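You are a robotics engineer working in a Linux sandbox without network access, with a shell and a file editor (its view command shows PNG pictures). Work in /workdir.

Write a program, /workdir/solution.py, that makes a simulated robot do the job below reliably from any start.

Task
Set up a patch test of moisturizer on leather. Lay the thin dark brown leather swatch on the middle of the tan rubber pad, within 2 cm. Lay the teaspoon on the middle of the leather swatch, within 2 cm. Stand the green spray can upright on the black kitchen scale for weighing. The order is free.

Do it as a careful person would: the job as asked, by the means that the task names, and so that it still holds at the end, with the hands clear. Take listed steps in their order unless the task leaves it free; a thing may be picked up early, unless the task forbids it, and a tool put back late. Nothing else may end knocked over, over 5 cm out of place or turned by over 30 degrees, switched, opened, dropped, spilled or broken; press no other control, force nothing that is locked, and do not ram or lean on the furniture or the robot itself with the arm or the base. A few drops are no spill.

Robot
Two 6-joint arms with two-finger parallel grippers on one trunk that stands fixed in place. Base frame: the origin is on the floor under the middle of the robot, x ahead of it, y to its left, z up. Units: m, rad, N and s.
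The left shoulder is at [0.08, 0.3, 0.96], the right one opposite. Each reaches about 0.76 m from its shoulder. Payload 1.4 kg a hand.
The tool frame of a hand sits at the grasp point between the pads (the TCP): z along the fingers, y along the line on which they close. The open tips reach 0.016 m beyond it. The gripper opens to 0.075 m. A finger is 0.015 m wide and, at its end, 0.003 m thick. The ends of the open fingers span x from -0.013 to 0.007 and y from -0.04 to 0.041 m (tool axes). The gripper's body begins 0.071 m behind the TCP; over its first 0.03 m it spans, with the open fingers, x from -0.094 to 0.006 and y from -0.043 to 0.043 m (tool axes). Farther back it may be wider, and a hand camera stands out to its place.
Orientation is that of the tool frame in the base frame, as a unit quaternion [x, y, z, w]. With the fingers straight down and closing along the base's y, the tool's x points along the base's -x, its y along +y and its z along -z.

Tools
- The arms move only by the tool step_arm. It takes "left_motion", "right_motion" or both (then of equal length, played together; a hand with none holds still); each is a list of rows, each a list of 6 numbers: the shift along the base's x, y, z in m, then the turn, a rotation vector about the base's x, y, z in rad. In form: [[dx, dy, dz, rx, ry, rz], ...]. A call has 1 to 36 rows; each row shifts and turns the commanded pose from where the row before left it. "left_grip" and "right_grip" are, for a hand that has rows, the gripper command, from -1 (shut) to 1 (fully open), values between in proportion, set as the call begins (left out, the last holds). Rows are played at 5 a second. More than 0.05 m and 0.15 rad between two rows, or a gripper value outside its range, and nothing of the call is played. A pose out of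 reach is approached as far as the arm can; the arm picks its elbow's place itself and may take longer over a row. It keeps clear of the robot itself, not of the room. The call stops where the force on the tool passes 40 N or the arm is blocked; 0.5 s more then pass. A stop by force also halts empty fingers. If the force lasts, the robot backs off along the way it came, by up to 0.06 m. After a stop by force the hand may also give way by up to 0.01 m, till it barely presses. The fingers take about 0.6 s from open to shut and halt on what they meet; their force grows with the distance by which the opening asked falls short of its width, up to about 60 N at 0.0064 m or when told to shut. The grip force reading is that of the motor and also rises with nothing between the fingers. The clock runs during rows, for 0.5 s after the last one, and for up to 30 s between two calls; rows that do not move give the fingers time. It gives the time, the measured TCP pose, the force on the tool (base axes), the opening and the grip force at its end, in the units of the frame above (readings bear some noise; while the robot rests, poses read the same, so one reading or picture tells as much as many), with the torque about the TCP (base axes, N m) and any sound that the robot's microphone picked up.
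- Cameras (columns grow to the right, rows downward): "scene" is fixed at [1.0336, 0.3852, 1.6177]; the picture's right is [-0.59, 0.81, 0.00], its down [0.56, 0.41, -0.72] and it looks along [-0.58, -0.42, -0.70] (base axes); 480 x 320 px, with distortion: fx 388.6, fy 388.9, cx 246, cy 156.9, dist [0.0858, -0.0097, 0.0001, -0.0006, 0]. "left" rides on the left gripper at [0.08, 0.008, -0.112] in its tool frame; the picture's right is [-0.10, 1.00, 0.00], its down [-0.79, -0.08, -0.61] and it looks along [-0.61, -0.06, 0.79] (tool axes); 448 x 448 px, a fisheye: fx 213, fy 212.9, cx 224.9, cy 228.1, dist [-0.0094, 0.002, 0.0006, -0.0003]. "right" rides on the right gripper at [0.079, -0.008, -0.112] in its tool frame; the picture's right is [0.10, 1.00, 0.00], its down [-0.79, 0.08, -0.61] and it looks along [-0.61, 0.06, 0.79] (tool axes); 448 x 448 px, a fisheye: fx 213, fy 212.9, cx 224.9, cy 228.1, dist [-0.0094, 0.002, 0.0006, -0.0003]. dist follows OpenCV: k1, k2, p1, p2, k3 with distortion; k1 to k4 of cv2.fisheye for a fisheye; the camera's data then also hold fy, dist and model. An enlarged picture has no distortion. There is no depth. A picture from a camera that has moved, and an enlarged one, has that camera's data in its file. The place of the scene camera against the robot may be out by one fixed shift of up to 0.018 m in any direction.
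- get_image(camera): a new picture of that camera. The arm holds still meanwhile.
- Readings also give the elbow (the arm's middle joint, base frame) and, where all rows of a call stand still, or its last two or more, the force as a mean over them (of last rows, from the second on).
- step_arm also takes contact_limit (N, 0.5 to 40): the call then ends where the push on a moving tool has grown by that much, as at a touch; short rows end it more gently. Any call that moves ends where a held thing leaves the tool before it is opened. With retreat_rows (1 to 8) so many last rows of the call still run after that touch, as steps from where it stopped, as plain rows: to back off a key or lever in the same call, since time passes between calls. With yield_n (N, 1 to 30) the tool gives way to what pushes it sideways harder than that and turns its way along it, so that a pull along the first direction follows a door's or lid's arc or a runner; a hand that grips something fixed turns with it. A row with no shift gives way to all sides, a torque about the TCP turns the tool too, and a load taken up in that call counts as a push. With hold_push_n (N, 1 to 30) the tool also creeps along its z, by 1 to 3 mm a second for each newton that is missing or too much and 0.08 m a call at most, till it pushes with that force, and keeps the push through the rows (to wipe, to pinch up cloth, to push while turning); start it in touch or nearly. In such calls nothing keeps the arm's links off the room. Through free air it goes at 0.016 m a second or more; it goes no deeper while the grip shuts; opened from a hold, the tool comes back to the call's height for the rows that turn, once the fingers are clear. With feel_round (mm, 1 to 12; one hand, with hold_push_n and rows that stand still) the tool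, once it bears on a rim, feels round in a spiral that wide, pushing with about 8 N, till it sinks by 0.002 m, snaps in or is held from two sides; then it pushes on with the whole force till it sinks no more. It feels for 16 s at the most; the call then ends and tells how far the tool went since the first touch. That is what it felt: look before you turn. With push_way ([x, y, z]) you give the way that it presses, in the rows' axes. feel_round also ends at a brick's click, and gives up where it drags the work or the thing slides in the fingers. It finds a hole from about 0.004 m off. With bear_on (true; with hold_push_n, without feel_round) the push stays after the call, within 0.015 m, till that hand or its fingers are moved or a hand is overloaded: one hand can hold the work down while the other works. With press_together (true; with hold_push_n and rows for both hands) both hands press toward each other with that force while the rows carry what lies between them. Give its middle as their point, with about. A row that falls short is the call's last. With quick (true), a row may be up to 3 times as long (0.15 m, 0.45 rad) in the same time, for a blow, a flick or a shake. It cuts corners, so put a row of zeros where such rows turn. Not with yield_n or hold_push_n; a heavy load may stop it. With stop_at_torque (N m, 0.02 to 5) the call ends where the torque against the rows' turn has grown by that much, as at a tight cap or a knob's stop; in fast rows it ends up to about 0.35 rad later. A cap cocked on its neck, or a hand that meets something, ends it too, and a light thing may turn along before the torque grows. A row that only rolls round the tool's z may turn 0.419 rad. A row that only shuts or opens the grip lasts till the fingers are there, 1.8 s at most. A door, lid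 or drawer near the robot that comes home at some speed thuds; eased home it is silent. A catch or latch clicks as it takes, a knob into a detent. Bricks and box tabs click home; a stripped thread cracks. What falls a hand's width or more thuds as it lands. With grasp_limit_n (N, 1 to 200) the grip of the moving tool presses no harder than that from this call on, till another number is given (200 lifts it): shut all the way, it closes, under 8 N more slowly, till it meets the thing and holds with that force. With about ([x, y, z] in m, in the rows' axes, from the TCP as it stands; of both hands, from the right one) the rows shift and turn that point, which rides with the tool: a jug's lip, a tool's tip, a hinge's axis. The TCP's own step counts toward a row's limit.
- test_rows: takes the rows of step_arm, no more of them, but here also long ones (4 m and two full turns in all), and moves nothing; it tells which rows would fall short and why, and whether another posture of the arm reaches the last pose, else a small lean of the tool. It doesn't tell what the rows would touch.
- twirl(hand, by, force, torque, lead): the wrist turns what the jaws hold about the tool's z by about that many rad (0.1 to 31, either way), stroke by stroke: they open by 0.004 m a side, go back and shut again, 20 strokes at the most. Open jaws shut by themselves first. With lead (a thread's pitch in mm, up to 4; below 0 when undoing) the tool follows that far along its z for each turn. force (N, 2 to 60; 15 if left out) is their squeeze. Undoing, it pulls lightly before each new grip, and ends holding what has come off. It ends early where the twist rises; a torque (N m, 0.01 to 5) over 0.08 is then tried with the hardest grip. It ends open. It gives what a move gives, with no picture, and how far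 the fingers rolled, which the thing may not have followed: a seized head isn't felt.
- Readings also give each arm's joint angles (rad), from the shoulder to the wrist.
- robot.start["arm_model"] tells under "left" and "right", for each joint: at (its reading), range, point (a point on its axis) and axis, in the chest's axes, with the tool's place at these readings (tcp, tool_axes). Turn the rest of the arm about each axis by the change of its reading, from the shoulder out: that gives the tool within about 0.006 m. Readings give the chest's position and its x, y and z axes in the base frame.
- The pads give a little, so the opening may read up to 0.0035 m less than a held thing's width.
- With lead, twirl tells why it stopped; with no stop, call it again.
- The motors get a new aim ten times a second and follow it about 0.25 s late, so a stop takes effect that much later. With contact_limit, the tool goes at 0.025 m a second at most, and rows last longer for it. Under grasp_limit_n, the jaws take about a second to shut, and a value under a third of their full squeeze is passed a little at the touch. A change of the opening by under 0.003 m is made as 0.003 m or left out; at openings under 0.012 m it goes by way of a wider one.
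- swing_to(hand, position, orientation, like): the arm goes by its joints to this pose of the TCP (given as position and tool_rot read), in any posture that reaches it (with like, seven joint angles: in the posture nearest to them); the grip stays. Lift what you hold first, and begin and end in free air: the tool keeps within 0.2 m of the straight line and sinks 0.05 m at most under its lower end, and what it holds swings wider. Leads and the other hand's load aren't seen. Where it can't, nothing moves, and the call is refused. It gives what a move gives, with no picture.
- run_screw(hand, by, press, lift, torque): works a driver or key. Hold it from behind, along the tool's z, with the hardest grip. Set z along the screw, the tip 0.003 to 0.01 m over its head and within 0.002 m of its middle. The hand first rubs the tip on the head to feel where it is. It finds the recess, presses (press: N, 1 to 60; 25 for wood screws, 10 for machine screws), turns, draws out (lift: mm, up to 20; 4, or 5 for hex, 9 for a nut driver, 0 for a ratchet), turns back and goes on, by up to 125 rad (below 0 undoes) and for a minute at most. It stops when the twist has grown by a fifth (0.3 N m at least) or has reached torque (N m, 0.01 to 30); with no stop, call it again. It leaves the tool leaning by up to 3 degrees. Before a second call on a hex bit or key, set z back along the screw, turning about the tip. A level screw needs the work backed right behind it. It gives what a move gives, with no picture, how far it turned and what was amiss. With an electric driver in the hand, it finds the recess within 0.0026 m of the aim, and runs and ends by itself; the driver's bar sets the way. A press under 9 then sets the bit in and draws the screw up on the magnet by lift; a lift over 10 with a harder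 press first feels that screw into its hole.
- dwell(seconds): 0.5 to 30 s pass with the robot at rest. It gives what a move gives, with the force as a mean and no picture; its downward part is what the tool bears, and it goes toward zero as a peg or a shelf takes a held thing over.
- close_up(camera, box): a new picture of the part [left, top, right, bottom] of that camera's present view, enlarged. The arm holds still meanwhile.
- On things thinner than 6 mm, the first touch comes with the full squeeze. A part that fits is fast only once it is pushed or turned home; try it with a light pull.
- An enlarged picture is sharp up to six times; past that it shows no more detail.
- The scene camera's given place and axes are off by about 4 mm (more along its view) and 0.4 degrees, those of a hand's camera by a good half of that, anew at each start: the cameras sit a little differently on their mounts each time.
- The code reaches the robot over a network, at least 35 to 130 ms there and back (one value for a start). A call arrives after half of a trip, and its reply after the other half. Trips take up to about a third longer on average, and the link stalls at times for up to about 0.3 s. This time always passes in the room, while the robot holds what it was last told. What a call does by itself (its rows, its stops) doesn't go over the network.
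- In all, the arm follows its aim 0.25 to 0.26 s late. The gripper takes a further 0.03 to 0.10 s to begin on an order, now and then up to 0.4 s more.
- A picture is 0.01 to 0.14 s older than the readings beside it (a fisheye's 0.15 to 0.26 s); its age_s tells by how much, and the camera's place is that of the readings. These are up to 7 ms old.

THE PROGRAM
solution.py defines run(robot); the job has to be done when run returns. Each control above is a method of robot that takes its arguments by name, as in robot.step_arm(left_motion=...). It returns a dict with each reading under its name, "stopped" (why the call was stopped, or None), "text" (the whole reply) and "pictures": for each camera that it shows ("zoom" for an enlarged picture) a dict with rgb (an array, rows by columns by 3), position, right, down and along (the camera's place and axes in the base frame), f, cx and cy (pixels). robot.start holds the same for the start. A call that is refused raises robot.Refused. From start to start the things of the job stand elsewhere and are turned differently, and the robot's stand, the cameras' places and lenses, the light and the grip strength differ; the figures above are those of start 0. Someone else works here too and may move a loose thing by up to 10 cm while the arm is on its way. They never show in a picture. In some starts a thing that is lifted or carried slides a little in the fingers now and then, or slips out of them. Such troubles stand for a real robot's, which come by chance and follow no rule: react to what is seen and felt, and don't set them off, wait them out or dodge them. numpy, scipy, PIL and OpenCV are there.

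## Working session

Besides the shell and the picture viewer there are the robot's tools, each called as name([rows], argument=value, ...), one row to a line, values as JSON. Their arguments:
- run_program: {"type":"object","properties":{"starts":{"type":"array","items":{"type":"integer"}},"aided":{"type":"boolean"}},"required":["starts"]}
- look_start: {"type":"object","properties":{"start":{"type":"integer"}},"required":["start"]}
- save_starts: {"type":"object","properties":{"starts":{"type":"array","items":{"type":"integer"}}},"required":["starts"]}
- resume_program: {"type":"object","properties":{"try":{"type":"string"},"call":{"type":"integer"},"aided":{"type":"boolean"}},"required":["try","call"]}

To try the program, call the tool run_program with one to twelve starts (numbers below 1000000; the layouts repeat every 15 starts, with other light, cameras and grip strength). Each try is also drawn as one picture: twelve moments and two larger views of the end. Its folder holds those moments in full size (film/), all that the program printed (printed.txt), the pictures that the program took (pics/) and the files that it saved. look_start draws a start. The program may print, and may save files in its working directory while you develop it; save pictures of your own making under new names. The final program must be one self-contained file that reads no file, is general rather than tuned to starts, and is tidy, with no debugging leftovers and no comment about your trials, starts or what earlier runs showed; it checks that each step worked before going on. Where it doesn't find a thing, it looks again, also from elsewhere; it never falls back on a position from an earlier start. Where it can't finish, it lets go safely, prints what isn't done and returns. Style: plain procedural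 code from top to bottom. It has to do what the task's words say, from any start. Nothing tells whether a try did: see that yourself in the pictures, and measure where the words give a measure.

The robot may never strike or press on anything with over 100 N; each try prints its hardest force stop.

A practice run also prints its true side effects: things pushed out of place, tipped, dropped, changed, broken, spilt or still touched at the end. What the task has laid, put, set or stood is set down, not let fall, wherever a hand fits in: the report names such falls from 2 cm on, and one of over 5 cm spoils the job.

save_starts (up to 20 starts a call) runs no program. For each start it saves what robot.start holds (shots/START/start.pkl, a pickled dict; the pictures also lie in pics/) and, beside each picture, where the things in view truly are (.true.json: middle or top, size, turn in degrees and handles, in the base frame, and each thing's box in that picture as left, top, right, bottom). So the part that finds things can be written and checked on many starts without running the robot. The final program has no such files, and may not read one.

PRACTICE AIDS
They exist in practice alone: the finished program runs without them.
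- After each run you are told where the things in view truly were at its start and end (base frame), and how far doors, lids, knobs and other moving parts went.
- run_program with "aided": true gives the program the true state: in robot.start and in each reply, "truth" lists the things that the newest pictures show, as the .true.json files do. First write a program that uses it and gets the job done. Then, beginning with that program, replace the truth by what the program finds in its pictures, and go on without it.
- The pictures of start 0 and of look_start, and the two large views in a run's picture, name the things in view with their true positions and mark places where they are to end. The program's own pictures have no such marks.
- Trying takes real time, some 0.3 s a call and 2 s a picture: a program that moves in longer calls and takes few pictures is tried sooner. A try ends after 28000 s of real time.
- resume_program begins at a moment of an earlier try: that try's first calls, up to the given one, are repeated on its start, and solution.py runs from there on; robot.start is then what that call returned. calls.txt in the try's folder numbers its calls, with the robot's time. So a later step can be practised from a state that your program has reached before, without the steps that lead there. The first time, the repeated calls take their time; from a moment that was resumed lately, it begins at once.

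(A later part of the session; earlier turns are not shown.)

```bash
cd /workdir && cat parts/30_arm.py parts/40_plan.py
```

```text
# ---------------------------------------------------------------- the arms

BASE = {"left": np.array([0.06, 0.3, 0.96]), "right": np.array([0.06, -0.3, 0.96])}
SHOULDER, UPPER_ARM, FOREARM, WRIST, ELBOW_BEND = 0.02, 0.264, 0.2522, 0.0738, 0.2395
WRIST_TO_TCP = np.array([0.044, 0.0, 0.167])
LOWEST = np.array([-2.5, -1.5, ELBOW_BEND + 0.1, -1.535, -1.535, -2.05])
HIGHEST = np.array([2.5, 2.05, 3.05, 1.535, 1.535, 2.05])
OPEN = 0.075
TIP = 0.016
WIDTH = {"swatch": (0.0004, 0.005), "can": (0.04, 0.056), "spoon": (0.0004, 0.012)}  # the opening on each, held

# Balls (x, y, z, radius) that cover the gripper's body and the camera on its stalk, in tool axes.
HAND_BALLS = [(x, y, -0.085, 0.022) for x in (-0.012, -0.044, -0.076) for y in (-0.026, 0, 0.026)] + [
    (-0.044, 0, -0.13, 0.035), (-0.044, 0, -0.167, 0.035), (0.005, 0, -0.118, 0.01), (0.03, 0, -0.118, 0.01),
    (0.055, 0, -0.118, 0.01), (0.083, 0, -0.117, 0.018)]

reading = {}  # the robot's latest readings
bias = {}  # for each hand: the shift and the turn from its pose as read to its pose as seen
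world = {}  # the pose at which each thing was last seen
load = {}  # for a hand that holds a thing: its kind and its pose in tool axes


class Setback(Exception):
    """A step did not go as planned, and has to be begun again."""


def tool(hand):
    shift, twist = bias[hand]
    return (np.array(reading[hand + "_position"]) + shift,
            twist @ Rotation.from_quat(reading[hand + "_tool_rot"]).as_matrix())


def gap(hand):
    return reading[hand + "_finger_gap"]


def joints(hand, pose):
    """The six joint angles for a tool pose; None where it is too far away."""
    axes = bias[hand][1].T @ pose[1]
    wrist = pose[0] - bias[hand][0] - axes @ WRIST_TO_TCP - BASE[hand]
    swing = heading(wrist)
    flat = turn(-swing * UP) @ axes
    pitch = np.arctan2(-flat[2, 2], flat[0, 2])
    out = np.hypot(wrist[0], wrist[1]) - SHOULDER - WRIST * np.cos(pitch)
    up = wrist[2] + WRIST * np.sin(pitch)
    cosine = (out ** 2 + up ** 2 - UPPER_ARM ** 2 - FOREARM ** 2) / (2 * UPPER_ARM * FOREARM)
    if abs(cosine) > 1:
        return None
    fold = np.arccos(cosine)
    lean = np.arctan2(out, up) - np.arctan2(FOREARM * np.sin(fold), UPPER_ARM + FOREARM * cosine)
    return np.array([swing, lean, fold + ELBOW_BEND, np.pi / 2 + pitch - lean - fold - ELBOW_BEND,
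                     np.arcsin(np.clip(flat[1, 2], -1, 1)), np.arctan2(flat[1, 0], flat[1, 1])])


def posture(hand, q):
    """The tool pose for joint angles, and balls (x, y, z, radius) that cover the arm up to the wrist."""
    swing = turn(q[0] * UP)
    shoulder = BASE[hand] + bias[hand][0] + swing @ [SHOULDER, 0, 0]
    elbow = shoulder + swing @ turn([0, q[1], 0]) @ UP * UPPER_ARM
    knuckle = elbow + swing @ turn([0, q[1] + q[2] - ELBOW_BEND, 0]) @ UP * FOREARM
    link = swing @ turn([0, q[1] + q[2] + q[3], 0])
    wrist = knuckle + link @ UP * WRIST
    axes = link @ turn([-q[4], 0, 0]) @ turn(q[5] * UP)
    points = [*np.linspace(shoulder, elbow, 5)[2:], *np.linspace(elbow, knuckle, 6)[1:], wrist - 0.06 * link[:, 0]]
    return (wrist + axes @ WRIST_TO_TCP, bias[hand][1] @ axes), np.c_[points, np.full(len(points), 0.04)]


def arm_balls(hand, q, opening, held=None):
    """Balls that cover an arm, its hand and what it holds."""
    pose, arm = posture(hand, q)
    balls = HAND_BALLS + [(x, side * (opening / 2 + y), z, radius) for side in (1, -1) for x, y, z, radius in
                          [(-0.002, 0, 0.011, 0.006), (-0.006, 0.002, -0.012, 0.009),
                           (-0.012, 0.006, -0.035, 0.013), (-0.022, 0.008, -0.056, 0.016)]]
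    if held:
        cover = {"can": [(0, 0, z, 0.026) for z in (0.026, 0.07, 0.115, 0.16, 0.2)],
                 "swatch": [(x, y, 0, 0.004) for x in np.linspace(-0.07, 0.07, 7) for y in np.linspace(-0.056, 0.056, 6)],
                 "spoon": [(x, 0, 0.012, 0.012) for x in (-0.06, -0.03, 0.03, 0.06)]}[held[0]]
        balls = balls + [(*(held[1][0] + held[1][1] @ ball[:3]), ball[3]) for ball in cover]
    balls = np.array(balls)
    return np.vstack([arm, np.c_[balls[:, :3] @ pose[1].T + pose[0], balls[:, 3]]])


def obstacles(hand, without=()):
    """Upright blocks to keep clear of. Rows: x, y, yaw, half length, half width, rounding, bottom, top."""
    wall = min([-0.62] + [pose[0][1] - 0.1 for pose in world.values()])
    blocks = [(0, wall - 1, 0, 3, 1, 0, 0, 3), (-0.05, 0, 0, 0, 0, 0.06, 0, 3), (-1.25, 0, 0, 1, 3, 0, 0, 3)]
    if "table" not in without:
        blocks.append((0, 0, 0, 3, 3, 0, 0, TABLE))
    sizes = {"pad": (0.075, 0.1, 0, 0.012), "scale": (0.085, 0.11, 0, 0.018), "swatch": (0.074, 0.06, 0, 0.003),
             "spoon": (0.06, 0, 0.015, 0.014), "pot": (0, 0, 0.037, 0.095), "can": (0, 0, 0.026, 0.225)}
    for kind, (place, axes) in world.items():
        if kind in without:
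            continue
        if kind == "can" and axes[2, 2] < 0.7:
            blocks.append((*(place + 0.11 * axes[:, 2])[:2], heading(axes[:, 2]), 0.09, 0, 0.026, 0, place[2] + 0.026))
        else:
            blocks.append((*place[:2], heading(axes[:, 0]), *sizes[kind][:3], place[2], place[2] + sizes[kind][3]))
    other = "left" if hand == "right" else "right"
    blocks += [(x, y, 0, 0, 0, r, z - r, z + r) for x, y, z, r in arm_balls(other, present_joints(other), OPEN)]
    return np.array(blocks, float)


def present_joints(hand):
    q = reading[hand + "_joint angles"]
    found = joints(hand, tool(hand))
    return found if found is not None else np.array([heading(tool(hand)[0] - BASE[hand]), q[1], q[3], q[4], 0, 0])


def clearance(balls, blocks):
    dx, dy = balls[:, 0, None] - blocks[:, 0], balls[:, 1, None] - blocks[:, 1]
    cos, sin = np.cos(blocks[:, 2]), np.sin(blocks[:, 2])
    aside = np.hypot(np.maximum(np.abs(dx * cos + dy * sin) - blocks[:, 3], 0),
                     np.maximum(np.abs(dy * cos - dx * sin) - blocks[:, 4], 0)) - blocks[:, 5]
    over = np.maximum(blocks[:, 6] - balls[:, 2, None], balls[:, 2, None] - blocks[:, 7])
    distance = np.hypot(np.maximum(aside, 0), np.maximum(over, 0)) + np.minimum(np.maximum(aside, over), 0)
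    return float((distance - balls[:, 3, None]).min())


def slack(q):
    """How much farther the arm could stretch."""
    return (UPPER_ARM + FOREARM) * (1 - np.cos((q[2] - ELBOW_BEND) / 2))


def room(hand, poses, blocks, opening, held=None):
    """The least room at these tool poses, to obstacles and to the arm's limits; below 0 where one fails."""
    angles = [joints(hand, pose) for pose in poses]
    if any(q is None for q in angles):
        return -1.0
    spare = min(min(0.15 * np.minimum(q - LOWEST, HIGHEST - q).min(), 4 * slack(q)) for q in angles)
    return spare if spare < 0 else min(spare, *(clearance(arm_balls(hand, q, opening, held), blocks) for q in angles))


def play(robot, hand, poses, opening=None, still=1, **options):
    """Lead the tool through poses, as far as it can reach them."""
    poses = [tool(hand)] + list(poses)
    rows = [[*map(float, b[0] - a[0]), *map(float, turn_between(a[1], b[1]))] for a, b in zip(poses, poses[1:])]
    rows += [[0.0] * 6] * still
    if opening is not None:
        options[hand + "_grip"] = float(2 * opening / OPEN - 1)
    for first in range(0, len(rows), 36):
        reading.update(robot.step_arm(**{hand + "_motion": rows[first:first + 36]}, **options))
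        if hand in load and gap(hand) < WIDTH[load[hand][0]][0]:
            kind, in_hand = load.pop(hand)
            world[kind] = join(tool(hand), in_hand)
            raise Setback(f"the {kind} has slipped out of the {hand} hand")
        if reading["stopped"]:
            raise Setback(f"the {hand} arm was stopped: {reading['stopped']}")
        if "out of reach" in reading["text"]:
            return


def straight(start, end, step):
    twist = turn_between(start[1], end[1])
    count = int(max(np.linalg.norm(end[0] - start[0]) / step, np.linalg.norm(twist) / min(5 * step, 0.12))) + 1
    return [(start[0] + (end[0] - start[0]) * t, turn(twist * t) @ start[1]) for t in np.arange(1, count + 1) / count]


def move(robot, hand, pose, step=0.015, within=0.003, opening=None):
    """Go straight to a pose, and make up for what the soft joints fall short."""
    for _ in range(3):
        play(robot, hand, straight(tool(hand), pose, step), opening)
        if np.linalg.norm(tool(hand)[0] - pose[0]) < within:
            return
    if np.linalg.norm(tool(hand)[0] - pose[0]) > 0.015 + within:
        raise Setback(f"the {hand} arm does not get where it should")


def way(*stops):
    """Joint angles from each stop to the next."""
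    return np.vstack([np.linspace(a, b, int(np.abs(b - a).max() / 0.04) + 2)[1:] for a, b in zip(stops, stops[1:])])


def route(hand, goal, opening):
    """Joint angles along a short, low way to the goal that keeps clear of everything known."""
    start, held = present_joints(hand), load.get(hand)
    blocks = obstacles(hand, held[:1] if held else ())
    ends = [clearance(arm_balls(hand, q, opening, held), blocks) for q in (start, goal)]

    def shortfall(path):
        """How far the way comes nearer to things than it should; at its ends it may be as near as they are."""
        steps = np.arange(len(path))
        wanted = np.minimum(0.035, np.minimum(ends[0] + 0.002 * steps, ends[1] + 0.002 * steps[::-1]) - 0.004)
        return max(need - clearance(arm_balls(hand, q, opening, held), blocks) for q, need in zip(path, wanted))

    def cost(path):
        return len(path) + (200 * max(posture(hand, q)[0][0][2] for q in path[::3]) if held else 0)

    def allowed(q):
        return np.clip(q, LOWEST + [0.05, 0.05, 0.4, 0.05, 0.05, 0.05], HIGHEST - 0.05)

    drawn_back = [np.array([0, -a, b, a - b + c, 0, 0]) for a, b, c in [
        (0, 0, 0), (0.08, 0.05, 0), (0.2, 0, 0), (0.2, 0.25, 0), (0.3, 0.4, 0), (0.5, 0.3, 0), (0.6, 0.8, 0),
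        (0.9, 0.8, 0), (0.4, 0, -0.4)]]
    rng = np.random.default_rng(0)
    detours = [way(start, allowed(start + a), allowed(goal + b), goal) for a, b in itertools.product(drawn_back, repeat=2)]
    detours += [way(start, allowed((start + goal) / 2 + rng.normal(size=6) * [0.3, 0.4, 0.4, 0.4, 0.2, 0]), goal)
                for _ in range(60)]
    best = (shortfall(way(start, goal)), way(start, goal))
    for path in sorted(detours, key=cost) if best[0] > 0 else []:
        best = min(best, (shortfall(path), path), key=lambda pair: pair[0])
        if best[0] <= 0:
            break
    if best[0] > max(0.0, min(*ends, 0.035) - 0.008):
        raise Setback(f"no clear way for the {hand} arm")
    return best[1]


def travel(robot, hand, pose, opening=None, within=0.006):
    """Go to a pose through free air."""
    goal, step = joints(hand, pose), 0.02 if hand in load else 0.04
    if goal is None:
        raise Setback(f"out of the {hand} arm's reach")
    for _ in range(3):
        poses = [tool(hand)]
        path = [posture(hand, q)[0] for q in route(hand, goal, max(gap(hand), opening or 0))]
        for here, ahead in zip(path, path[1:] + [None]):
            if (ahead is None or np.linalg.norm(ahead[0] - poses[-1][0]) > step
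                    or np.linalg.norm(turn_between(poses[-1][1], ahead[1])) > 0.11):
                poses += straight(poses[-1], here, step)
        play(robot, hand, poses[1:], opening)
        short = np.linalg.norm(tool(hand)[0] - pose[0])
        if short < within:
            return
        if short < 0.04:
            return move(robot, hand, pose, within=within)
    raise Setback(f"the {hand} arm does not get where it should")

# ---------------------------------------------------------------- choosing grips

SWATCH_DIP, SWATCH_LETGO_DIP = 14 * DEG, 24 * DEG
CAN_GRIP_HEIGHT = 0.118


def best_of(options, what):
    """The option with the highest worth, from (room, liking, option); room counts up to 0.025."""
    options = [(min(spare, 0.025) + liking, option) for spare, liking, option in options if spare > 0.002]
    if not options:
        raise Setback(f"no way to {what}")
    return max(options, key=lambda pair: pair[0])


def awkward(hand, pose):
    """A small cost for a wrist that is bent sideways and for an arm that is nearly straight."""
    q = joints(hand, pose)
    return 0.0 if q is None else 0.005 * abs(q[4]) + 0.3 * max(0.04 - slack(q), 0)


def yaws_toward(hand, place, step=10):
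    return heading(place - BASE[hand]) + np.arange(-60, 61, step) * DEG


def swatch_laying(in_hand, yaw):
    """Tool poses that lay the held swatch on the pad's middle: far edge down, near edge down, fingers out."""
    laid = (at_height(world["pad"][0], PAD_TOP), turn(yaw * UP))
    flat = join(laid, inverse(in_hand))
    ahead = level(heading(flat[1][:, 2]))
    hinge = np.cross(UP, ahead)
    far = laid[0] + ahead * (SHAPE["swatch"] @ laid[1].T @ ahead).max()
    dip = turn(SWATCH_DIP * hinge)
    leaning = (far + dip @ (flat[0] - far), dip @ flat[1])
    axes = pointing(heading(ahead), SWATCH_LETGO_DIP, np.sign(flat[1][2, 1]) * np.pi / 2)
    low = (at_height(flat[0] - 0.004 * ahead, PAD_TOP + 0.022), axes)
    return leaning, low, moved(low, -0.05 * ahead)


def plan_swatch_laying(hand, in_hand):
    """The worth of the best way to lay the held swatch, and the swatch's yaw for it."""
    blocks, options = obstacles(hand, ("swatch", "pad")), []
    ahead = heading(in_hand[1][2])
    for yaw in yaws_toward(hand, world["pad"][0]) - ahead:
        leaning, low, out = swatch_laying(in_hand, yaw)
        spare = min(room(hand, [moved(leaning, 0.02 * UP), moved(leaning, 0.07 * UP)], blocks, 0, ("swatch", in_hand)),
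                    room(hand, [moved(pose, 0.01 * UP) for pose in (low, out)] + [moved(out, 0.1 * UP)], blocks, 0.02))
        askew = abs(np.cos(yaw - heading(world["pad"][1][:, 0])))
        options.append((spare, -awkward(hand, leaning) - 0.003 * askew, yaw))
    return best_of(options, "lay the swatch on the pad")


def plan_swatch_grip():
    """The hand and the tool pose, in the swatch's frame, to take it by its faces where it overhangs."""
    swatch, options = world["swatch"], []
    sides = ConvexHull(SHAPE["swatch"][:, :2]).equations
    for hand in BASE:
        blocks = obstacles(hand, ("swatch", "pot"))
        for roll in (np.pi / 2, -np.pi / 2):
            grips = []
            for yaw, aside in itertools.product(yaws_toward(hand, swatch[0]), (-0.03, 0, 0.03)):
                ahead = swatch[1].T @ level(yaw)
                tip = aside * np.cross(UP, ahead) - np.sqrt(0.056 ** 2 - aside ** 2) * ahead
                inside = -(sides[:, :2] @ tip[:2] + sides[:, 2])
                depth = min(d / -(n @ ahead[:2]) for n, d in zip(sides[:, :2], inside) if n @ ahead[:2] < -1e-6)
                if depth < 0.022 or inside.min() < 0.016:
                    continue
                grip = (tip - (TIP + max(depth - 0.032, 0)) * ahead + 0.001 * UP, pointing(heading(ahead), 0, roll))
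                pose = join(swatch, grip)
                spare = min(room(hand, [pose, backed(pose, 0.06), backed(pose, 0, 0.05)], blocks, 0.06),
                            room(hand, [backed(pose, 0.06, 0.05)], blocks, 0) - 0.005)
                grips.append((spare, -awkward(hand, pose) + 0.3 * min(depth, 0.03) - 0.05 * abs(aside), grip))
            try:
                worth, grip = best_of(grips, "grip the swatch")
                options.append((1, worth + plan_swatch_laying(hand, inverse(grip))[0], (hand, grip)))
            except Setback:
                continue
    return best_of(options, "take the swatch to the pad")[1]


def scale_pan():
    """The middle of the weighing pan. The scale's display is at its -y end."""
    return join(world["scale"], (np.array([0, 0.018, 0.018]), np.eye(3)))[0]


def over_scale(hand, pose):
    """Where a can is held before it is stood at this tool pose: higher, and nearer to the shoulder."""
    return moved(pose, 0.04 * UP - 0.02 * level(heading(pose[0] - BASE[hand])))


def plan_can_standing(hand, in_hand, start):
    """The worth of the best way to stand the held can on the scale from a tool pose, and the can's pose there."""
    blocks, options, start = obstacles(hand, ("can", "scale")), [], joints(hand, start)
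    for dx, dy in itertools.product(np.arange(-0.04, 0.041, 0.01), (-0.032, -0.016, 0, 0.016, 0.032)):
        foot = scale_pan() + world["scale"][1] @ [dx, dy, 0]
        for yaw in heading(foot - BASE[hand]) + np.arange(-30, 31, 7.5) * DEG:
            stood = (foot, turn((yaw - heading(in_hand[1][2])) * UP))
            pose = join(stood, inverse(in_hand))
            spare = room(hand, [pose, over_scale(hand, pose), backed(pose, 0.06, 0.02)], blocks, OPEN)
            options.append((spare, -awkward(hand, pose) - 9 * np.hypot(dx, dy) ** 2, stood))
    options = sorted((o for o in options if o[0] > 0), key=lambda o: -min(o[0], 0.025) - o[1])[:25]
    for k, (spare, liking, stood) in enumerate(options):
        path = way(start, joints(hand, over_scale(hand, join(stood, inverse(in_hand))))) if start is not None else []
        blocked = any(clearance(arm_balls(hand, q, 0.05, ("can", in_hand)), blocks) < 0 for q in path[::2])
        options[k] = (spare, liking - 0.012 * blocked, stood)
    return best_of(options, "stand the can on the scale")


def plan_can_grip():
    """The hand and the tool pose, in the can's frame, to take it round its body."""
    can, options = world["can"], []
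    for hand, pitch in itertools.product(BASE, np.array([0, 4, 8, 12, 16]) * DEG):
        blocks, grips = obstacles(hand, ("can",)), []
        for yaw in yaws_toward(hand, can[0]):
            pose = (can[0] + CAN_GRIP_HEIGHT * UP, pointing(yaw, pitch))
            path = [moved(pose, -back * level(yaw)) for back in (0, 0.05, 0.1)] + [moved(pose, 0.04 * UP)]
            grips.append((room(hand, path, blocks, OPEN), -awkward(hand, pose), join(inverse(can), pose)))
        try:
            worth, grip = best_of(grips, "grip the can")
            lifted = moved(join(can, grip), 0.04 * UP)
            options.append((1, worth + plan_can_standing(hand, inverse(grip), lifted)[0], (hand, grip)))
        except Setback:
            continue
    return best_of(options, "take the can to the scale")[1]


def spoon_laying(in_hand, axes):
    """The tool pose, with these axes, at which the held spoon lies on the middle of the swatch."""
    return world["swatch"][0] + 0.002 * UP - axes @ in_hand[0], axes


def plan_spoon_laying(hand, in_hand, axes):
    """The worth of the best way to turn the tool's axes about the vertical to lay the spoon, and the axes then."""
    blocks, options = obstacles(hand, ("spoon", "swatch", "pad", "table")), []
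    for yaw in np.arange(0, 360, 10) * DEG:
        pose = spoon_laying(in_hand, turn(yaw * UP) @ axes)
        spare = room(hand, [pose, moved(pose, 0.035 * UP), backed(pose, 0.03, 0.04)], blocks, 0.03, ("spoon", in_hand))
        across = abs(np.sin(heading(pose[1] @ in_hand[1][:, 0]) - heading(world["swatch"][1][:, 0])))
        options.append((spare, -awkward(hand, pose) - 0.012 * max(across - 0.5, 0), pose[1]))
    return best_of(options, "lay the spoon on the swatch")


def plan_spoon_grip():
    """The hand and the tool pose, in the spoon's frame, to pinch the arch of its handle."""
    spoon, options = world["spoon"], []
    for hand, pitch, yaw, roll in itertools.product(BASE, np.arange(45, 91, 5) * DEG, (0, np.pi), (0, np.pi)):
        axes = pointing(yaw, pitch, roll)
        grip = (np.array([-0.004, 0, 0.002]) - TIP * axes[:, 2], axes)
        pose = join(spoon, grip)
        spare = room(hand, [pose, moved(pose, 0.04 * UP), backed(pose, 0.03, 0.04)],
                     obstacles(hand, ("spoon", "swatch", "pad", "table")), 0.04)
        try:
            if spare > 0:
                liking = plan_spoon_laying(hand, inverse(grip), pose[1])[0] - awkward(hand, pose)
                options.append((spare, liking - 0.01 * abs(pitch - 70 * DEG), (hand, grip)))
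        except Setback:
            continue
    return best_of(options, "take the spoon to the swatch")[1]
```

```bash
cd /workdir && cat parts/50_find.py parts/60_steps.py; cat dev/tail.py dev/build.sh; ls runs dev
```

```text
# ---------------------------------------------------------------- finding things

ENOUGH = {"pad": 0.45, "scale": 0.45, "swatch": 0.45, "can": 0.5, "spoon": 0.7}  # least share of the outline
NEARBY = (0.008, 0.008, 0.008, 0, 0, 0.06)
latest = {}  # each camera's latest whole picture, as it came


def placed(camera, picture):
    """A hand's picture with the camera where the tool is taken to be."""
    if camera == "scene":
        return picture
    twist, place = bias[camera][1], np.array(reading[camera + "_position"])
    return dict(picture, position=tool(camera)[0] + twist @ (picture["position"] - place),
                **{axis: twist @ picture[axis] for axis in ("right", "down", "along")})


def look(robot, camera):
    reply = robot.get_image(camera=camera)
    latest[camera] = develop(placed(camera, reply["pictures"][camera]))
    return latest[camera]


def close_view(robot, camera, kind, pose, margin=0.03):
    """An enlarged picture of a thing; None where that place is out of the camera's sight."""
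    whole = latest[camera]
    pixels = project(whole, SHAPE[kind] @ pose[1].T + pose[0])
    if in_picture(whole, pixels).mean() < 0.4:
        return None
    if camera != "scene":
        return whole
    border = margin * whole["f"] / np.linalg.norm(pose[0] - whole["position"])
    corners = np.clip([pixels.min(0) - border, pixels.max(0) + border], 0, whole["rgb"].shape[1::-1])
    reply = robot.close_up(camera=camera, box=[int(v) for v in corners.ravel()])
    return develop(reply["pictures"]["zoom"], whole["white"])


def surface(kind, place):
    """The height of what a thing at this place rests on."""
    if kind == "swatch" and place[2] > TABLE + 0.055:
        return POT_TOP
    below = {"swatch": (0.074, 0.06), "scale": (0.085, 0.11), "pad": (0.075, 0.1)}
    for other, half in below.items():
        if kind not in ("pad", "scale", other) and other in world and world[other][0][2] < TABLE + 0.03:
            if (np.abs((place - world[other][0]) @ world[other][1])[:2] < half).all():
                return world[other][0][2] + SHAPE[other][:, 2].max()
    return TABLE


def resting(view, kind, pose):
    """A fitted pose slid along the line of sight onto what the thing rests on."""
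    ray = pose[0] + pose[1] @ SHAPE[kind].mean(0) - view["position"]
    return moved(pose, ray * (surface(kind, pose[0]) - pose[0][2]) / ray[2])


def face_scale(view, pose):
    """The scale's pose turned so that its display is at the -y end."""
    strip = np.array([[(x, y, 0.018) for x in np.linspace(-0.025, 0.025, 15) for y in (-0.09, -0.085, -0.08)]])
    poses = [pose, (pose[0], turn(np.pi * UP) @ pose[1])]
    tones = [sample(view["tone"], project(view, strip @ axes.T + place))[0] for place, axes in poses]
    return poses[int(np.argmax([np.mean(tone[:, 0] - 4 * tone[:, 1]) for tone in tones]))]


def measure(robot, camera, kind, guess):
    """A resting thing's pose from a close view near the guess, and the share of its outline seen."""
    view = close_view(robot, camera, kind, guess)
    if view is None:
        return guess, 0.0
    spread = NEARBY if camera == "scene" else (0.006, 0.006, 0.001, 0, 0, 0.06)
    pose, share = fit(view, kind, guess, spread)
    if kind == "swatch":
        pose, share = max([(pose, share), fit(view, kind, (pose[0], turn(np.pi * UP) @ pose[1]), spread)],
                          key=lambda found: found[1])
    pose = resting(view, kind, pose)
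    return face_scale(view, pose) if kind == "scale" else pose, share


def guesses(view, kind):
    """Rough poses of a thing from a whole picture, the likeliest first."""
    heights = {"swatch": (POT_TOP, PAD_TOP), "spoon": (TABLE, PAD_TOP)}.get(kind, (TABLE,))
    found = sorted((c for z in heights for c in candidates(view, kind, z)), key=lambda c: -c[0])
    spread = (0.025, 0.025, 0.005, 0, 0, 0) if kind == "can" else (0.005, 0.005, 0.005, 0, 0, 0.06)
    fits = [(score, *fit(view, kind, pose, spread)) for score, pose in found[:4] if score > 0.25 * found[0][0] > 0]
    return [pose for score, pose, share in sorted(fits, key=lambda f: -f[0] ** 0.5 * f[2])]


def find(robot, camera, kind):
    """A thing's pose by a camera's latest picture: where it last was, else anywhere. None where it is not seen."""
    best = measure(robot, camera, kind, world[kind]) if kind in world else (None, 0.0)
    if best[1] < ENOUGH[kind] + 0.2:
        for guess in guesses(latest[camera], kind)[:3]:
            other = measure(robot, camera, kind, guess)
            if other[1] >= max(ENOUGH[kind], best[1] + 0.1):
                return other[0]
    return best[0] if best[1] >= ENOUGH[kind] else None


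def note(kind, pose):
    world[kind] = pose
    if kind == "swatch" and pose[0][2] > TABLE + 0.055:
        world["pot"] = (at_height(pose[0], TABLE), np.eye(3))


def survey(robot):
    """Note where the scene camera sees the things that no hand holds. Gives those that it does not see."""
    look(robot, "scene")
    unseen = []
    for kind in SHAPE:
        if kind not in [held[0] for held in load.values()]:
            pose = find(robot, "scene", kind)
            if pose is None:
                unseen.append(kind)
            else:
                note(kind, pose)
    return unseen


def confirm(robot, kind):
    """Raise a setback where a thing is seen to have left its place."""
    pose, share = measure(robot, "scene", kind, world[kind])
    if share < ENOUGH[kind] + 0.2:
        look(robot, "scene")
        pose = find(robot, "scene", kind)
    if pose is not None and apart(pose[0], world[kind][0]) > 0.008:
        note(kind, pose)
        raise Setback(f"the {kind} has been moved")


def correct_hand(hand, change):
    """The hand's camera sees the things moved by this change: the tool is truly moved the other way."""
    now = tool(hand)
    true = join(inverse(change), now)
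    bias[hand] = (bias[hand][0] + true[0] - now[0], true[1] @ now[1].T @ bias[hand][1])


def landmarks(view, hand, without=None):
    held = load[hand][0] if hand in load else None
    return {kind: pose for kind, pose in world.items() if kind in SHAPE and kind not in (held, without)
            and in_picture(view, project(view, SHAPE[kind] @ pose[1].T + pose[0])).mean() > 0.3}


def locate_hand(robot, hand, kind, loose=1.0):
    """Correct where the tool is taken to be: by all that its camera sees, then by the thing that it is to work on."""
    view = look(robot, hand)
    things = landmarks(view, hand)
    if kind not in things:
        raise Setback(f"the {kind} is out of the {hand} hand's sight")
    spread = loose * np.array([0.012, 0.012, 0.008, 0.04, 0.04, 0.04])
    change, shares = fit_together(view, things, view["position"], spread)
    seen, share = fit(view, kind, join(change, world[kind]), (0.003, 0.003, 0.002, 0.004, 0.004, 0.01))
    if max(share, shares[kind]) < (0.3 if kind == "swatch" else ENOUGH[kind]):
        raise Setback(f"the {hand} hand does not see the {kind} where it should be")
    correct_hand(hand, join(seen, inverse(world[kind])))
    return view


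def see_load(robot, hand, camera, spread):
    """Measure how the held thing sits in the hand."""
    kind, in_hand = load[hand]
    guess = join(tool(hand), in_hand)
    view = close_view(robot, camera, kind, guess, 0.04) if camera == "scene" else look(robot, hand)
    pose, share = fit(view, kind, guess, spread) if view else (guess, 0.0)
    if share >= ENOUGH[kind]:
        load[hand] = (kind, join(inverse(tool(hand)), pose))


def hidden(hand, q):
    """The share of the work area that an arm in this posture hides from the scene camera."""
    eye, balls = latest["scene"]["position"], arm_balls(hand, q, OPEN)
    rays = grid(TABLE, 0.04)[5:18, 5:31].reshape(-1, 3) - eye
    rays /= np.linalg.norm(rays, axis=1, keepdims=True)
    beside = np.linalg.norm(np.cross(rays[:, None], balls[:, :3] - eye), axis=-1) - balls[:, 3]
    return (beside.min(1) < 0.01).mean()


def folded(hand, swing):
    """Joint angles with the hand drawn in and high, turned outward by swing."""
    return np.array([swing if hand == "left" else -swing, -0.35, 1.75, 1.2, 0, 0])


def park(robot, hand):
    """Fold an arm away, where it hides least."""
    blocks = obstacles(hand)
    goal = min((folded(hand, swing) for swing in (0.2, 0.5, 0.8, 1.1, 1.4, -0.2)),
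               key=lambda q: hidden(hand, q) + 0.01 * abs(q[0]) + (clearance(arm_balls(hand, q, OPEN), blocks) < 0.05))
    if np.abs(present_joints(hand) - goal).max() > 0.15:
        travel(robot, hand, posture(hand, goal)[0], within=0.03)
    bias[hand] = (bias[hand][0], np.eye(3))


def lookouts(kind):
    """Hands and tool poses from which to look for a thing."""
    poses = [(hand, posture(hand, folded(hand, swing))[0]) for swing in (-0.5, 0.0, 0.5) for hand in BASE]
    if kind == "spoon":
        places = [world[kind][0]] if kind in world else []
        for place in places + [np.array([x, y, TABLE]) for y in (0.3, 0.5, 0.1) for x in (0.48, 0.62)]:
            hand = min(BASE, key=lambda h: apart(BASE[h], place))
            yaw = heading(place - BASE[hand])
            views = [(at_height(place - 0.04 * level(yaw), TABLE + 0.13), pointing(yaw, pitch * DEG)) for pitch in (60, 50, 40)]
            poses[-6:-6] = [(hand, pose) for pose in views if room(hand, [pose], obstacles(hand), OPEN) > 0.015][:1]
    return poses


def search(robot, kind):
    """Look for a thing from several places with the hands' cameras."""
    for hand, pose in lookouts(kind):
        try:
            travel(robot, hand, pose, opening=OPEN, within=0.03)
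        except Setback:
            continue
        view = look(robot, hand)
        things = landmarks(view, hand, kind)
        if things:
            change, shares = fit_together(view, things, view["position"], (0.008, 0.008, 0.006, 0.04, 0.04, 0.04))
            if max(shares.values()) > 0.5:
                correct_hand(hand, change)
                look(robot, hand)
        pose = find(robot, hand, kind)
        if pose is not None:
            note(kind, pose)
        park(robot, hand)
        if pose is not None:
            return
    raise Setback(f"the {kind} is not to be seen")


# ---------------------------------------------------------------- the steps

def grip(robot, hand, kind, force=200):
    """Shut the fingers on a thing and lift it."""
    play(robot, hand, [], opening=0, still=7, grasp_limit_n=force)
    if not WIDTH[kind][0] < gap(hand) < WIDTH[kind][1]:
        raise Setback(f"the {hand} hand has missed the {kind}")
    load[hand] = (kind, join(inverse(tool(hand)), world[kind]))
    move(robot, hand, moved(tool(hand), 0.04 * UP), within=0.008)


def lower(robot, hand, pose):
    """Go down to a pose in small steps, until the tool or its load is felt to rest."""
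    start, heights = tool(hand)[0] - pose[0], []
    for _ in range(30):
        now = tool(hand)
        height = now[0][2] - pose[0][2]
        heights.append(height)
        stalled = sum(before - height < 0.003 for before in heights[:-1])
        if stalled >= (3 if height < 0.008 else 8):
            return
        if height < -0.02:
            break
        step = 0.008 if height > 0.025 else 0.004
        aim = pose[0] + start * np.clip((height - step - 0.008) / max(start[2] - 0.008, 0.001), 0, 1)
        play(robot, hand, [moved(now, at_height(aim - now[0], 0) * (0.7 if height > 0.004 else 0) - step * UP)])
    raise Setback(f"the {hand} hand feels nothing to rest on")


def let_go(robot, hand, opening):
    kind, in_hand = load.pop(hand)
    world[kind] = join(tool(hand), in_hand)
    play(robot, hand, [], opening=opening, still=3)


def withdraw(robot, hand):
    """Take an empty hand away from what it worked on."""
    if gap(hand) < 0.02:
        play(robot, hand, [], opening=0.024, still=3)
    for back in (0.065, 0.045, 0.025):
        pose = backed(tool(hand), back, 0.02)
        if room(hand, [pose], obstacles(hand, SHAPE), gap(hand)) > 0.005:
            return move(robot, hand, pose, step=0.012, within=0.02)


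def take_swatch(robot, hand, hold):
    pose = join(world["swatch"], hold)
    travel(robot, hand, backed(pose, 0.06, 0.05), opening=0)
    confirm(robot, "swatch")
    locate_hand(robot, hand, "swatch")
    move(robot, hand, backed(pose, 0.05), opening=0.06)
    confirm(robot, "swatch")
    move(robot, hand, pose, step=0.01, within=0.002)
    confirm(robot, "swatch")
    grip(robot, hand, "swatch")


def lay_swatch(robot, hand):
    yaw = plan_swatch_laying(hand, load[hand][1])[1]
    travel(robot, hand, moved(swatch_laying(load[hand][1], yaw)[0], 0.045 * UP))
    confirm(robot, "pad")
    locate_hand(robot, hand, "pad")
    for height in (0.015, 0):
        see_load(robot, hand, "scene", (0.01, 0.01, 0.001, 0.02, 0.02, 0.1))
        leaning, low, out = swatch_laying(load[hand][1], yaw)
        move(robot, hand, moved(leaning, height * UP), step=0.008)
        confirm(robot, "pad")
    del load[hand]
    world["swatch"] = (at_height(world["pad"][0], PAD_TOP), turn(yaw * UP))
    move(robot, hand, low, step=0.005, within=0.006, opening=0.024)
    move(robot, hand, out, step=0.008, within=0.012)
    move(robot, hand, moved(out, 0.06 * UP), within=0.02)


def take_can(robot, hand, hold):
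    pose = join(world["can"], hold)
    ahead = level(heading(pose[1][:, 2]))
    travel(robot, hand, moved(pose, -0.1 * ahead + 0.02 * UP), opening=OPEN)
    locate_hand(robot, hand, "can")
    move(robot, hand, moved(pose, -0.055 * ahead))
    locate_hand(robot, hand, "can", 0.4)
    move(robot, hand, moved(pose, -0.045 * ahead))
    move(robot, hand, pose, step=0.01)
    locate_hand(robot, hand, "can", 0.2)
    if apart(tool(hand)[0], pose[0]) > 0.004:
        move(robot, hand, pose, step=0.01)
    grip(robot, hand, "can")


def stand_can(robot, hand):
    stood = plan_can_standing(hand, load[hand][1], tool(hand))[1]
    travel(robot, hand, over_scale(hand, join(stood, inverse(load[hand][1]))), within=0.02)
    confirm(robot, "scale")
    see_load(robot, hand, hand, (0.004, 0.004, 0.01, 0.06, 0.06, 0))
    see_load(robot, hand, "scene", (0.006, 0.006, 0.002, 0.02, 0.02, 0))
    pose = join(stood, inverse(load[hand][1]))
    if room(hand, [pose], obstacles(hand, ("can", "scale")), OPEN) < 0:
        raise Setback("the can has shifted in the fingers")
    play(robot, hand, straight(tool(hand), (tool(hand)[0], pose[1]), 0.008))
    lower(robot, hand, pose)
    confirm(robot, "scale")
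    let_go(robot, hand, OPEN)
    withdraw(robot, hand)


def take_spoon(robot, hand, hold):
    pose = join(world["spoon"], hold)
    travel(robot, hand, backed(pose, 0.03, 0.03), opening=0.045)
    locate_hand(robot, hand, "spoon")
    move(robot, hand, moved(pose, 0.022 * UP), step=0.008, within=0.005, opening=0.028)
    locate_hand(robot, hand, "spoon", 0.4)
    lower(robot, hand, pose)
    play(robot, hand, [moved(tool(hand), 0.008 * UP)])
    for _ in range(4):
        locate_hand(robot, hand, "spoon", 0.2)
        aside = pose[1][:, 1] * (pose[1][:, 1] @ (pose[0] - tool(hand)[0]))
        if np.linalg.norm(aside) < 0.001:
            break
        play(robot, hand, [moved(tool(hand), aside)])
    grip(robot, hand, "spoon", 25)


def lay_spoon(robot, hand):
    see_load(robot, hand, hand, (0.004, 0.004, 0.002, 0.06, 0.06, 0.06))
    axes = plan_spoon_laying(hand, load[hand][1], tool(hand)[1])[1]
    travel(robot, hand, moved(spoon_laying(load[hand][1], axes), 0.035 * UP))
    locate_hand(robot, hand, "swatch")
    see_load(robot, hand, hand, (0.004, 0.004, 0.002, 0.06, 0.06, 0.06))
    lower(robot, hand, spoon_laying(load[hand][1], axes))
    let_go(robot, hand, 0.024)
    withdraw(robot, hand)


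def bring(robot, plan, take, put):
    """Take a thing and put it in its place; where that fails, put it back where it was taken."""
    hand, hold = plan()
    try:
        take(robot, hand, hold)
        lifted = tool(hand)
        for _ in range(4):
            try:
                return put(robot, hand)
            except Setback as trouble:
                if hand not in load:
                    raise
                print(trouble)
                move(robot, hand, moved(tool(hand), 0.02 * UP), within=0.03)
                travel(robot, hand, lifted, within=0.02)
                survey(robot)
        lower(robot, hand, moved(lifted, -0.04 * UP))
        let_go(robot, hand, min(gap(hand) + 0.04, OPEN))
        raise Setback("the thing was put back")
    except Setback:
        if hand not in load:
            withdraw(robot, hand)
        raise


def undone(unseen):
    """The things that are not seen to be in their places."""
    def near(kind, other):
        return kind not in unseen and other not in unseen and apart(world[kind][0], world[other][0]) < 0.014

    left = [] if near("swatch", "pad") and world["swatch"][0][2] < TABLE + 0.03 else ["swatch"]
    if "can" in unseen or "scale" in unseen or world["can"][1][2, 2] < 0.95 or \
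            np.abs((world["can"][0] - scale_pan()) @ world["scale"][1])[:2].max() > 0.055:
        left.append("can")
    return left + ([] if near("spoon", "swatch") else ["spoon"])


JOBS = {"swatch": (plan_swatch_grip, take_swatch, lay_swatch), "can": (plan_can_grip, take_can, stand_can),
        "spoon": (plan_spoon_grip, take_spoon, lay_spoon)}


def run(robot):
    reading.update(robot.start)
    latest["scene"] = robot.start["pictures"]["scene"]
    for hand in BASE:
        bias[hand] = (np.zeros(3), np.eye(3))
    for hand in BASE:
        if tool(hand)[0][2] < 0.99:
            move(robot, hand, (at_height(tool(hand)[0], 1.0), tool(hand)[1]), step=0.03, within=0.02)
    left = list(JOBS)
    for _ in range(8):
        try:
            for hand in BASE:
                park(robot, hand)
            unseen = survey(robot)
            for kind in list(unseen):
                search(robot, kind)
                unseen.remove(kind)
            left = undone(unseen)
            if not left:
                return
            if left[0] == "swatch" and world["swatch"][0][2] < TABLE + 0.05 or left[0] == "can" and world["can"][1][2, 2] < 0.9:
                break
            bring(robot, *JOBS[left[0]])
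        except (Setback, robot.Refused) as trouble:
            print(trouble)
    print("Not done:", ", ".join(left))

# ---- development logging ----
import sys as _sys, pickle as _pickle, traceback as _tb
_LOG=open('log.txt','w'); _FITS=[]; _T={}
_NAME={'pad':'silicone swatch pad','swatch':'dry leather swatch','can':'aloe moisturizer spray','scale':'kitchen scale pan','spoon':'teaspoon','pot':'cotton bud pot'}
def _log(*a): _LOG.write(' '.join(str(x) for x in a)+'\n'); _LOG.flush()
def _mm(v): return '['+' '.join(f'{x*1e3:.0f}' for x in v)+']'
def _who():
    n=[f.name for f in _tb.extract_stack()[:-2] if not f.name.startswith(('_','<')) and f.name not in('run','play','fit')]
    return '>'.join(n[-3:])
_fit0=fit_together
def fit_together(view,things,pivot,spread):
    c,s=_fit0(view,things,pivot,spread); cam={'fisheye':'hand','radial':'scene',None:'zoom'}[view.get('model')]
    if cam!='scene':
        p=c[0]+c[1]@pivot
        _log(f'  fit#{len(_FITS)} {cam} {_who()}',*[f'{k}={q:.2f}' for k,q in s.items()],f'at {_mm(p)} d={_mm(p-pivot)} rot={np.round(turn_between(np.eye(3),c[1])/DEG,1)}')
        _FITS.append(dict(view={k:v for k,v in view.items() if k!='tone'},things=dict(things),pivot=pivot,spread=spread,change=c,shares=s,who=_who()))
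    return c,s
class _R:
    def __init__(s,r): s._r=r; s.start=r.start; s.Refused=r.Refused; s.n=0
    def __getattr__(s,n):
        f=getattr(s._r,n)
        def _g(**k):
            r=f(**k); s.n+=1
            if n=='step_arm':
                for h in BASE:
                    if h+'_motion' in k:
                        m=np.array(k[h+'_motion']); ex=[l for l in r['text'].split('\n') if not l.startswith(('left_','right_','chest','clock')) and 'allow a turn' not in l]
                        _log(f"c{s.n} t{r['clock']} {_who()} {h[0]} n{len(m)} d={_mm(m.sum(0)[:3])} p={_mm(np.array(r[h+'_position'])+bias[h][0])} z={r[h+'_position'][2]:.4f} F={r.get(h+'_mean force',r[h+'_wrist_force'])} gap={r[h+'_finger_gap']}/{r[h+'_finger_force']}",r['stopped'] or '',*ex)
            for t in r.get('truth') or []:
                for kk,nn in _NAME.items():
                    if t['name']==nn:
                        v=(t.get('centre',t.get('top')),t.get('yaw'),t.get('tilt'),t.get('foot_top_z'))
                        if _T.get(kk)!=v: _T[kk]=v; _log('    TRUE',kk,*v)
            return r
        return _g
_run0=run
def print(*a): _log('PRINT',*a); _sys.stdout.write(' '.join(map(str,a))[:150]+'\n')
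def run(robot):
    try: _run0(_R(robot))
    except Exception:
        _log(_tb.format_exc()); _sys.stdout.write(_tb.format_exc()[-300:])
    finally:
        _log('bias',{h:(_mm(b[0])) for h,b in bias.items()})
        _pickle.dump(_FITS,open('fits.pkl','wb'))
#!/bin/bash
cd /workdir; cat parts/*.py > solution.py; [ "$1" = final ] || cat dev/tail.py >> solution.py; python3 -m py_compile solution.py; rm -rf __pycache__
dev:
build.sh
cam.py
fits.py
kin.py
lg.sh
m.png
m0.png
m1.png
main_collect.py
mont.py
mot.py
t1.py
t10.py
t2.py
t3.py
t4.py
t5.py
t6.py
t7.py
t8.py
t9.py
tab.py
tail.py

runs:
002_start0
003_start0
004_start0
004_start11
004_start13
004_start2
004_start3
004_start7
007_start0
008_start0
009_start0
009_start1
009_start2
009_start3
010_start1
010_start10
010_start4
010_start5
010_start6
010_start7
010_start8
010_start9
```

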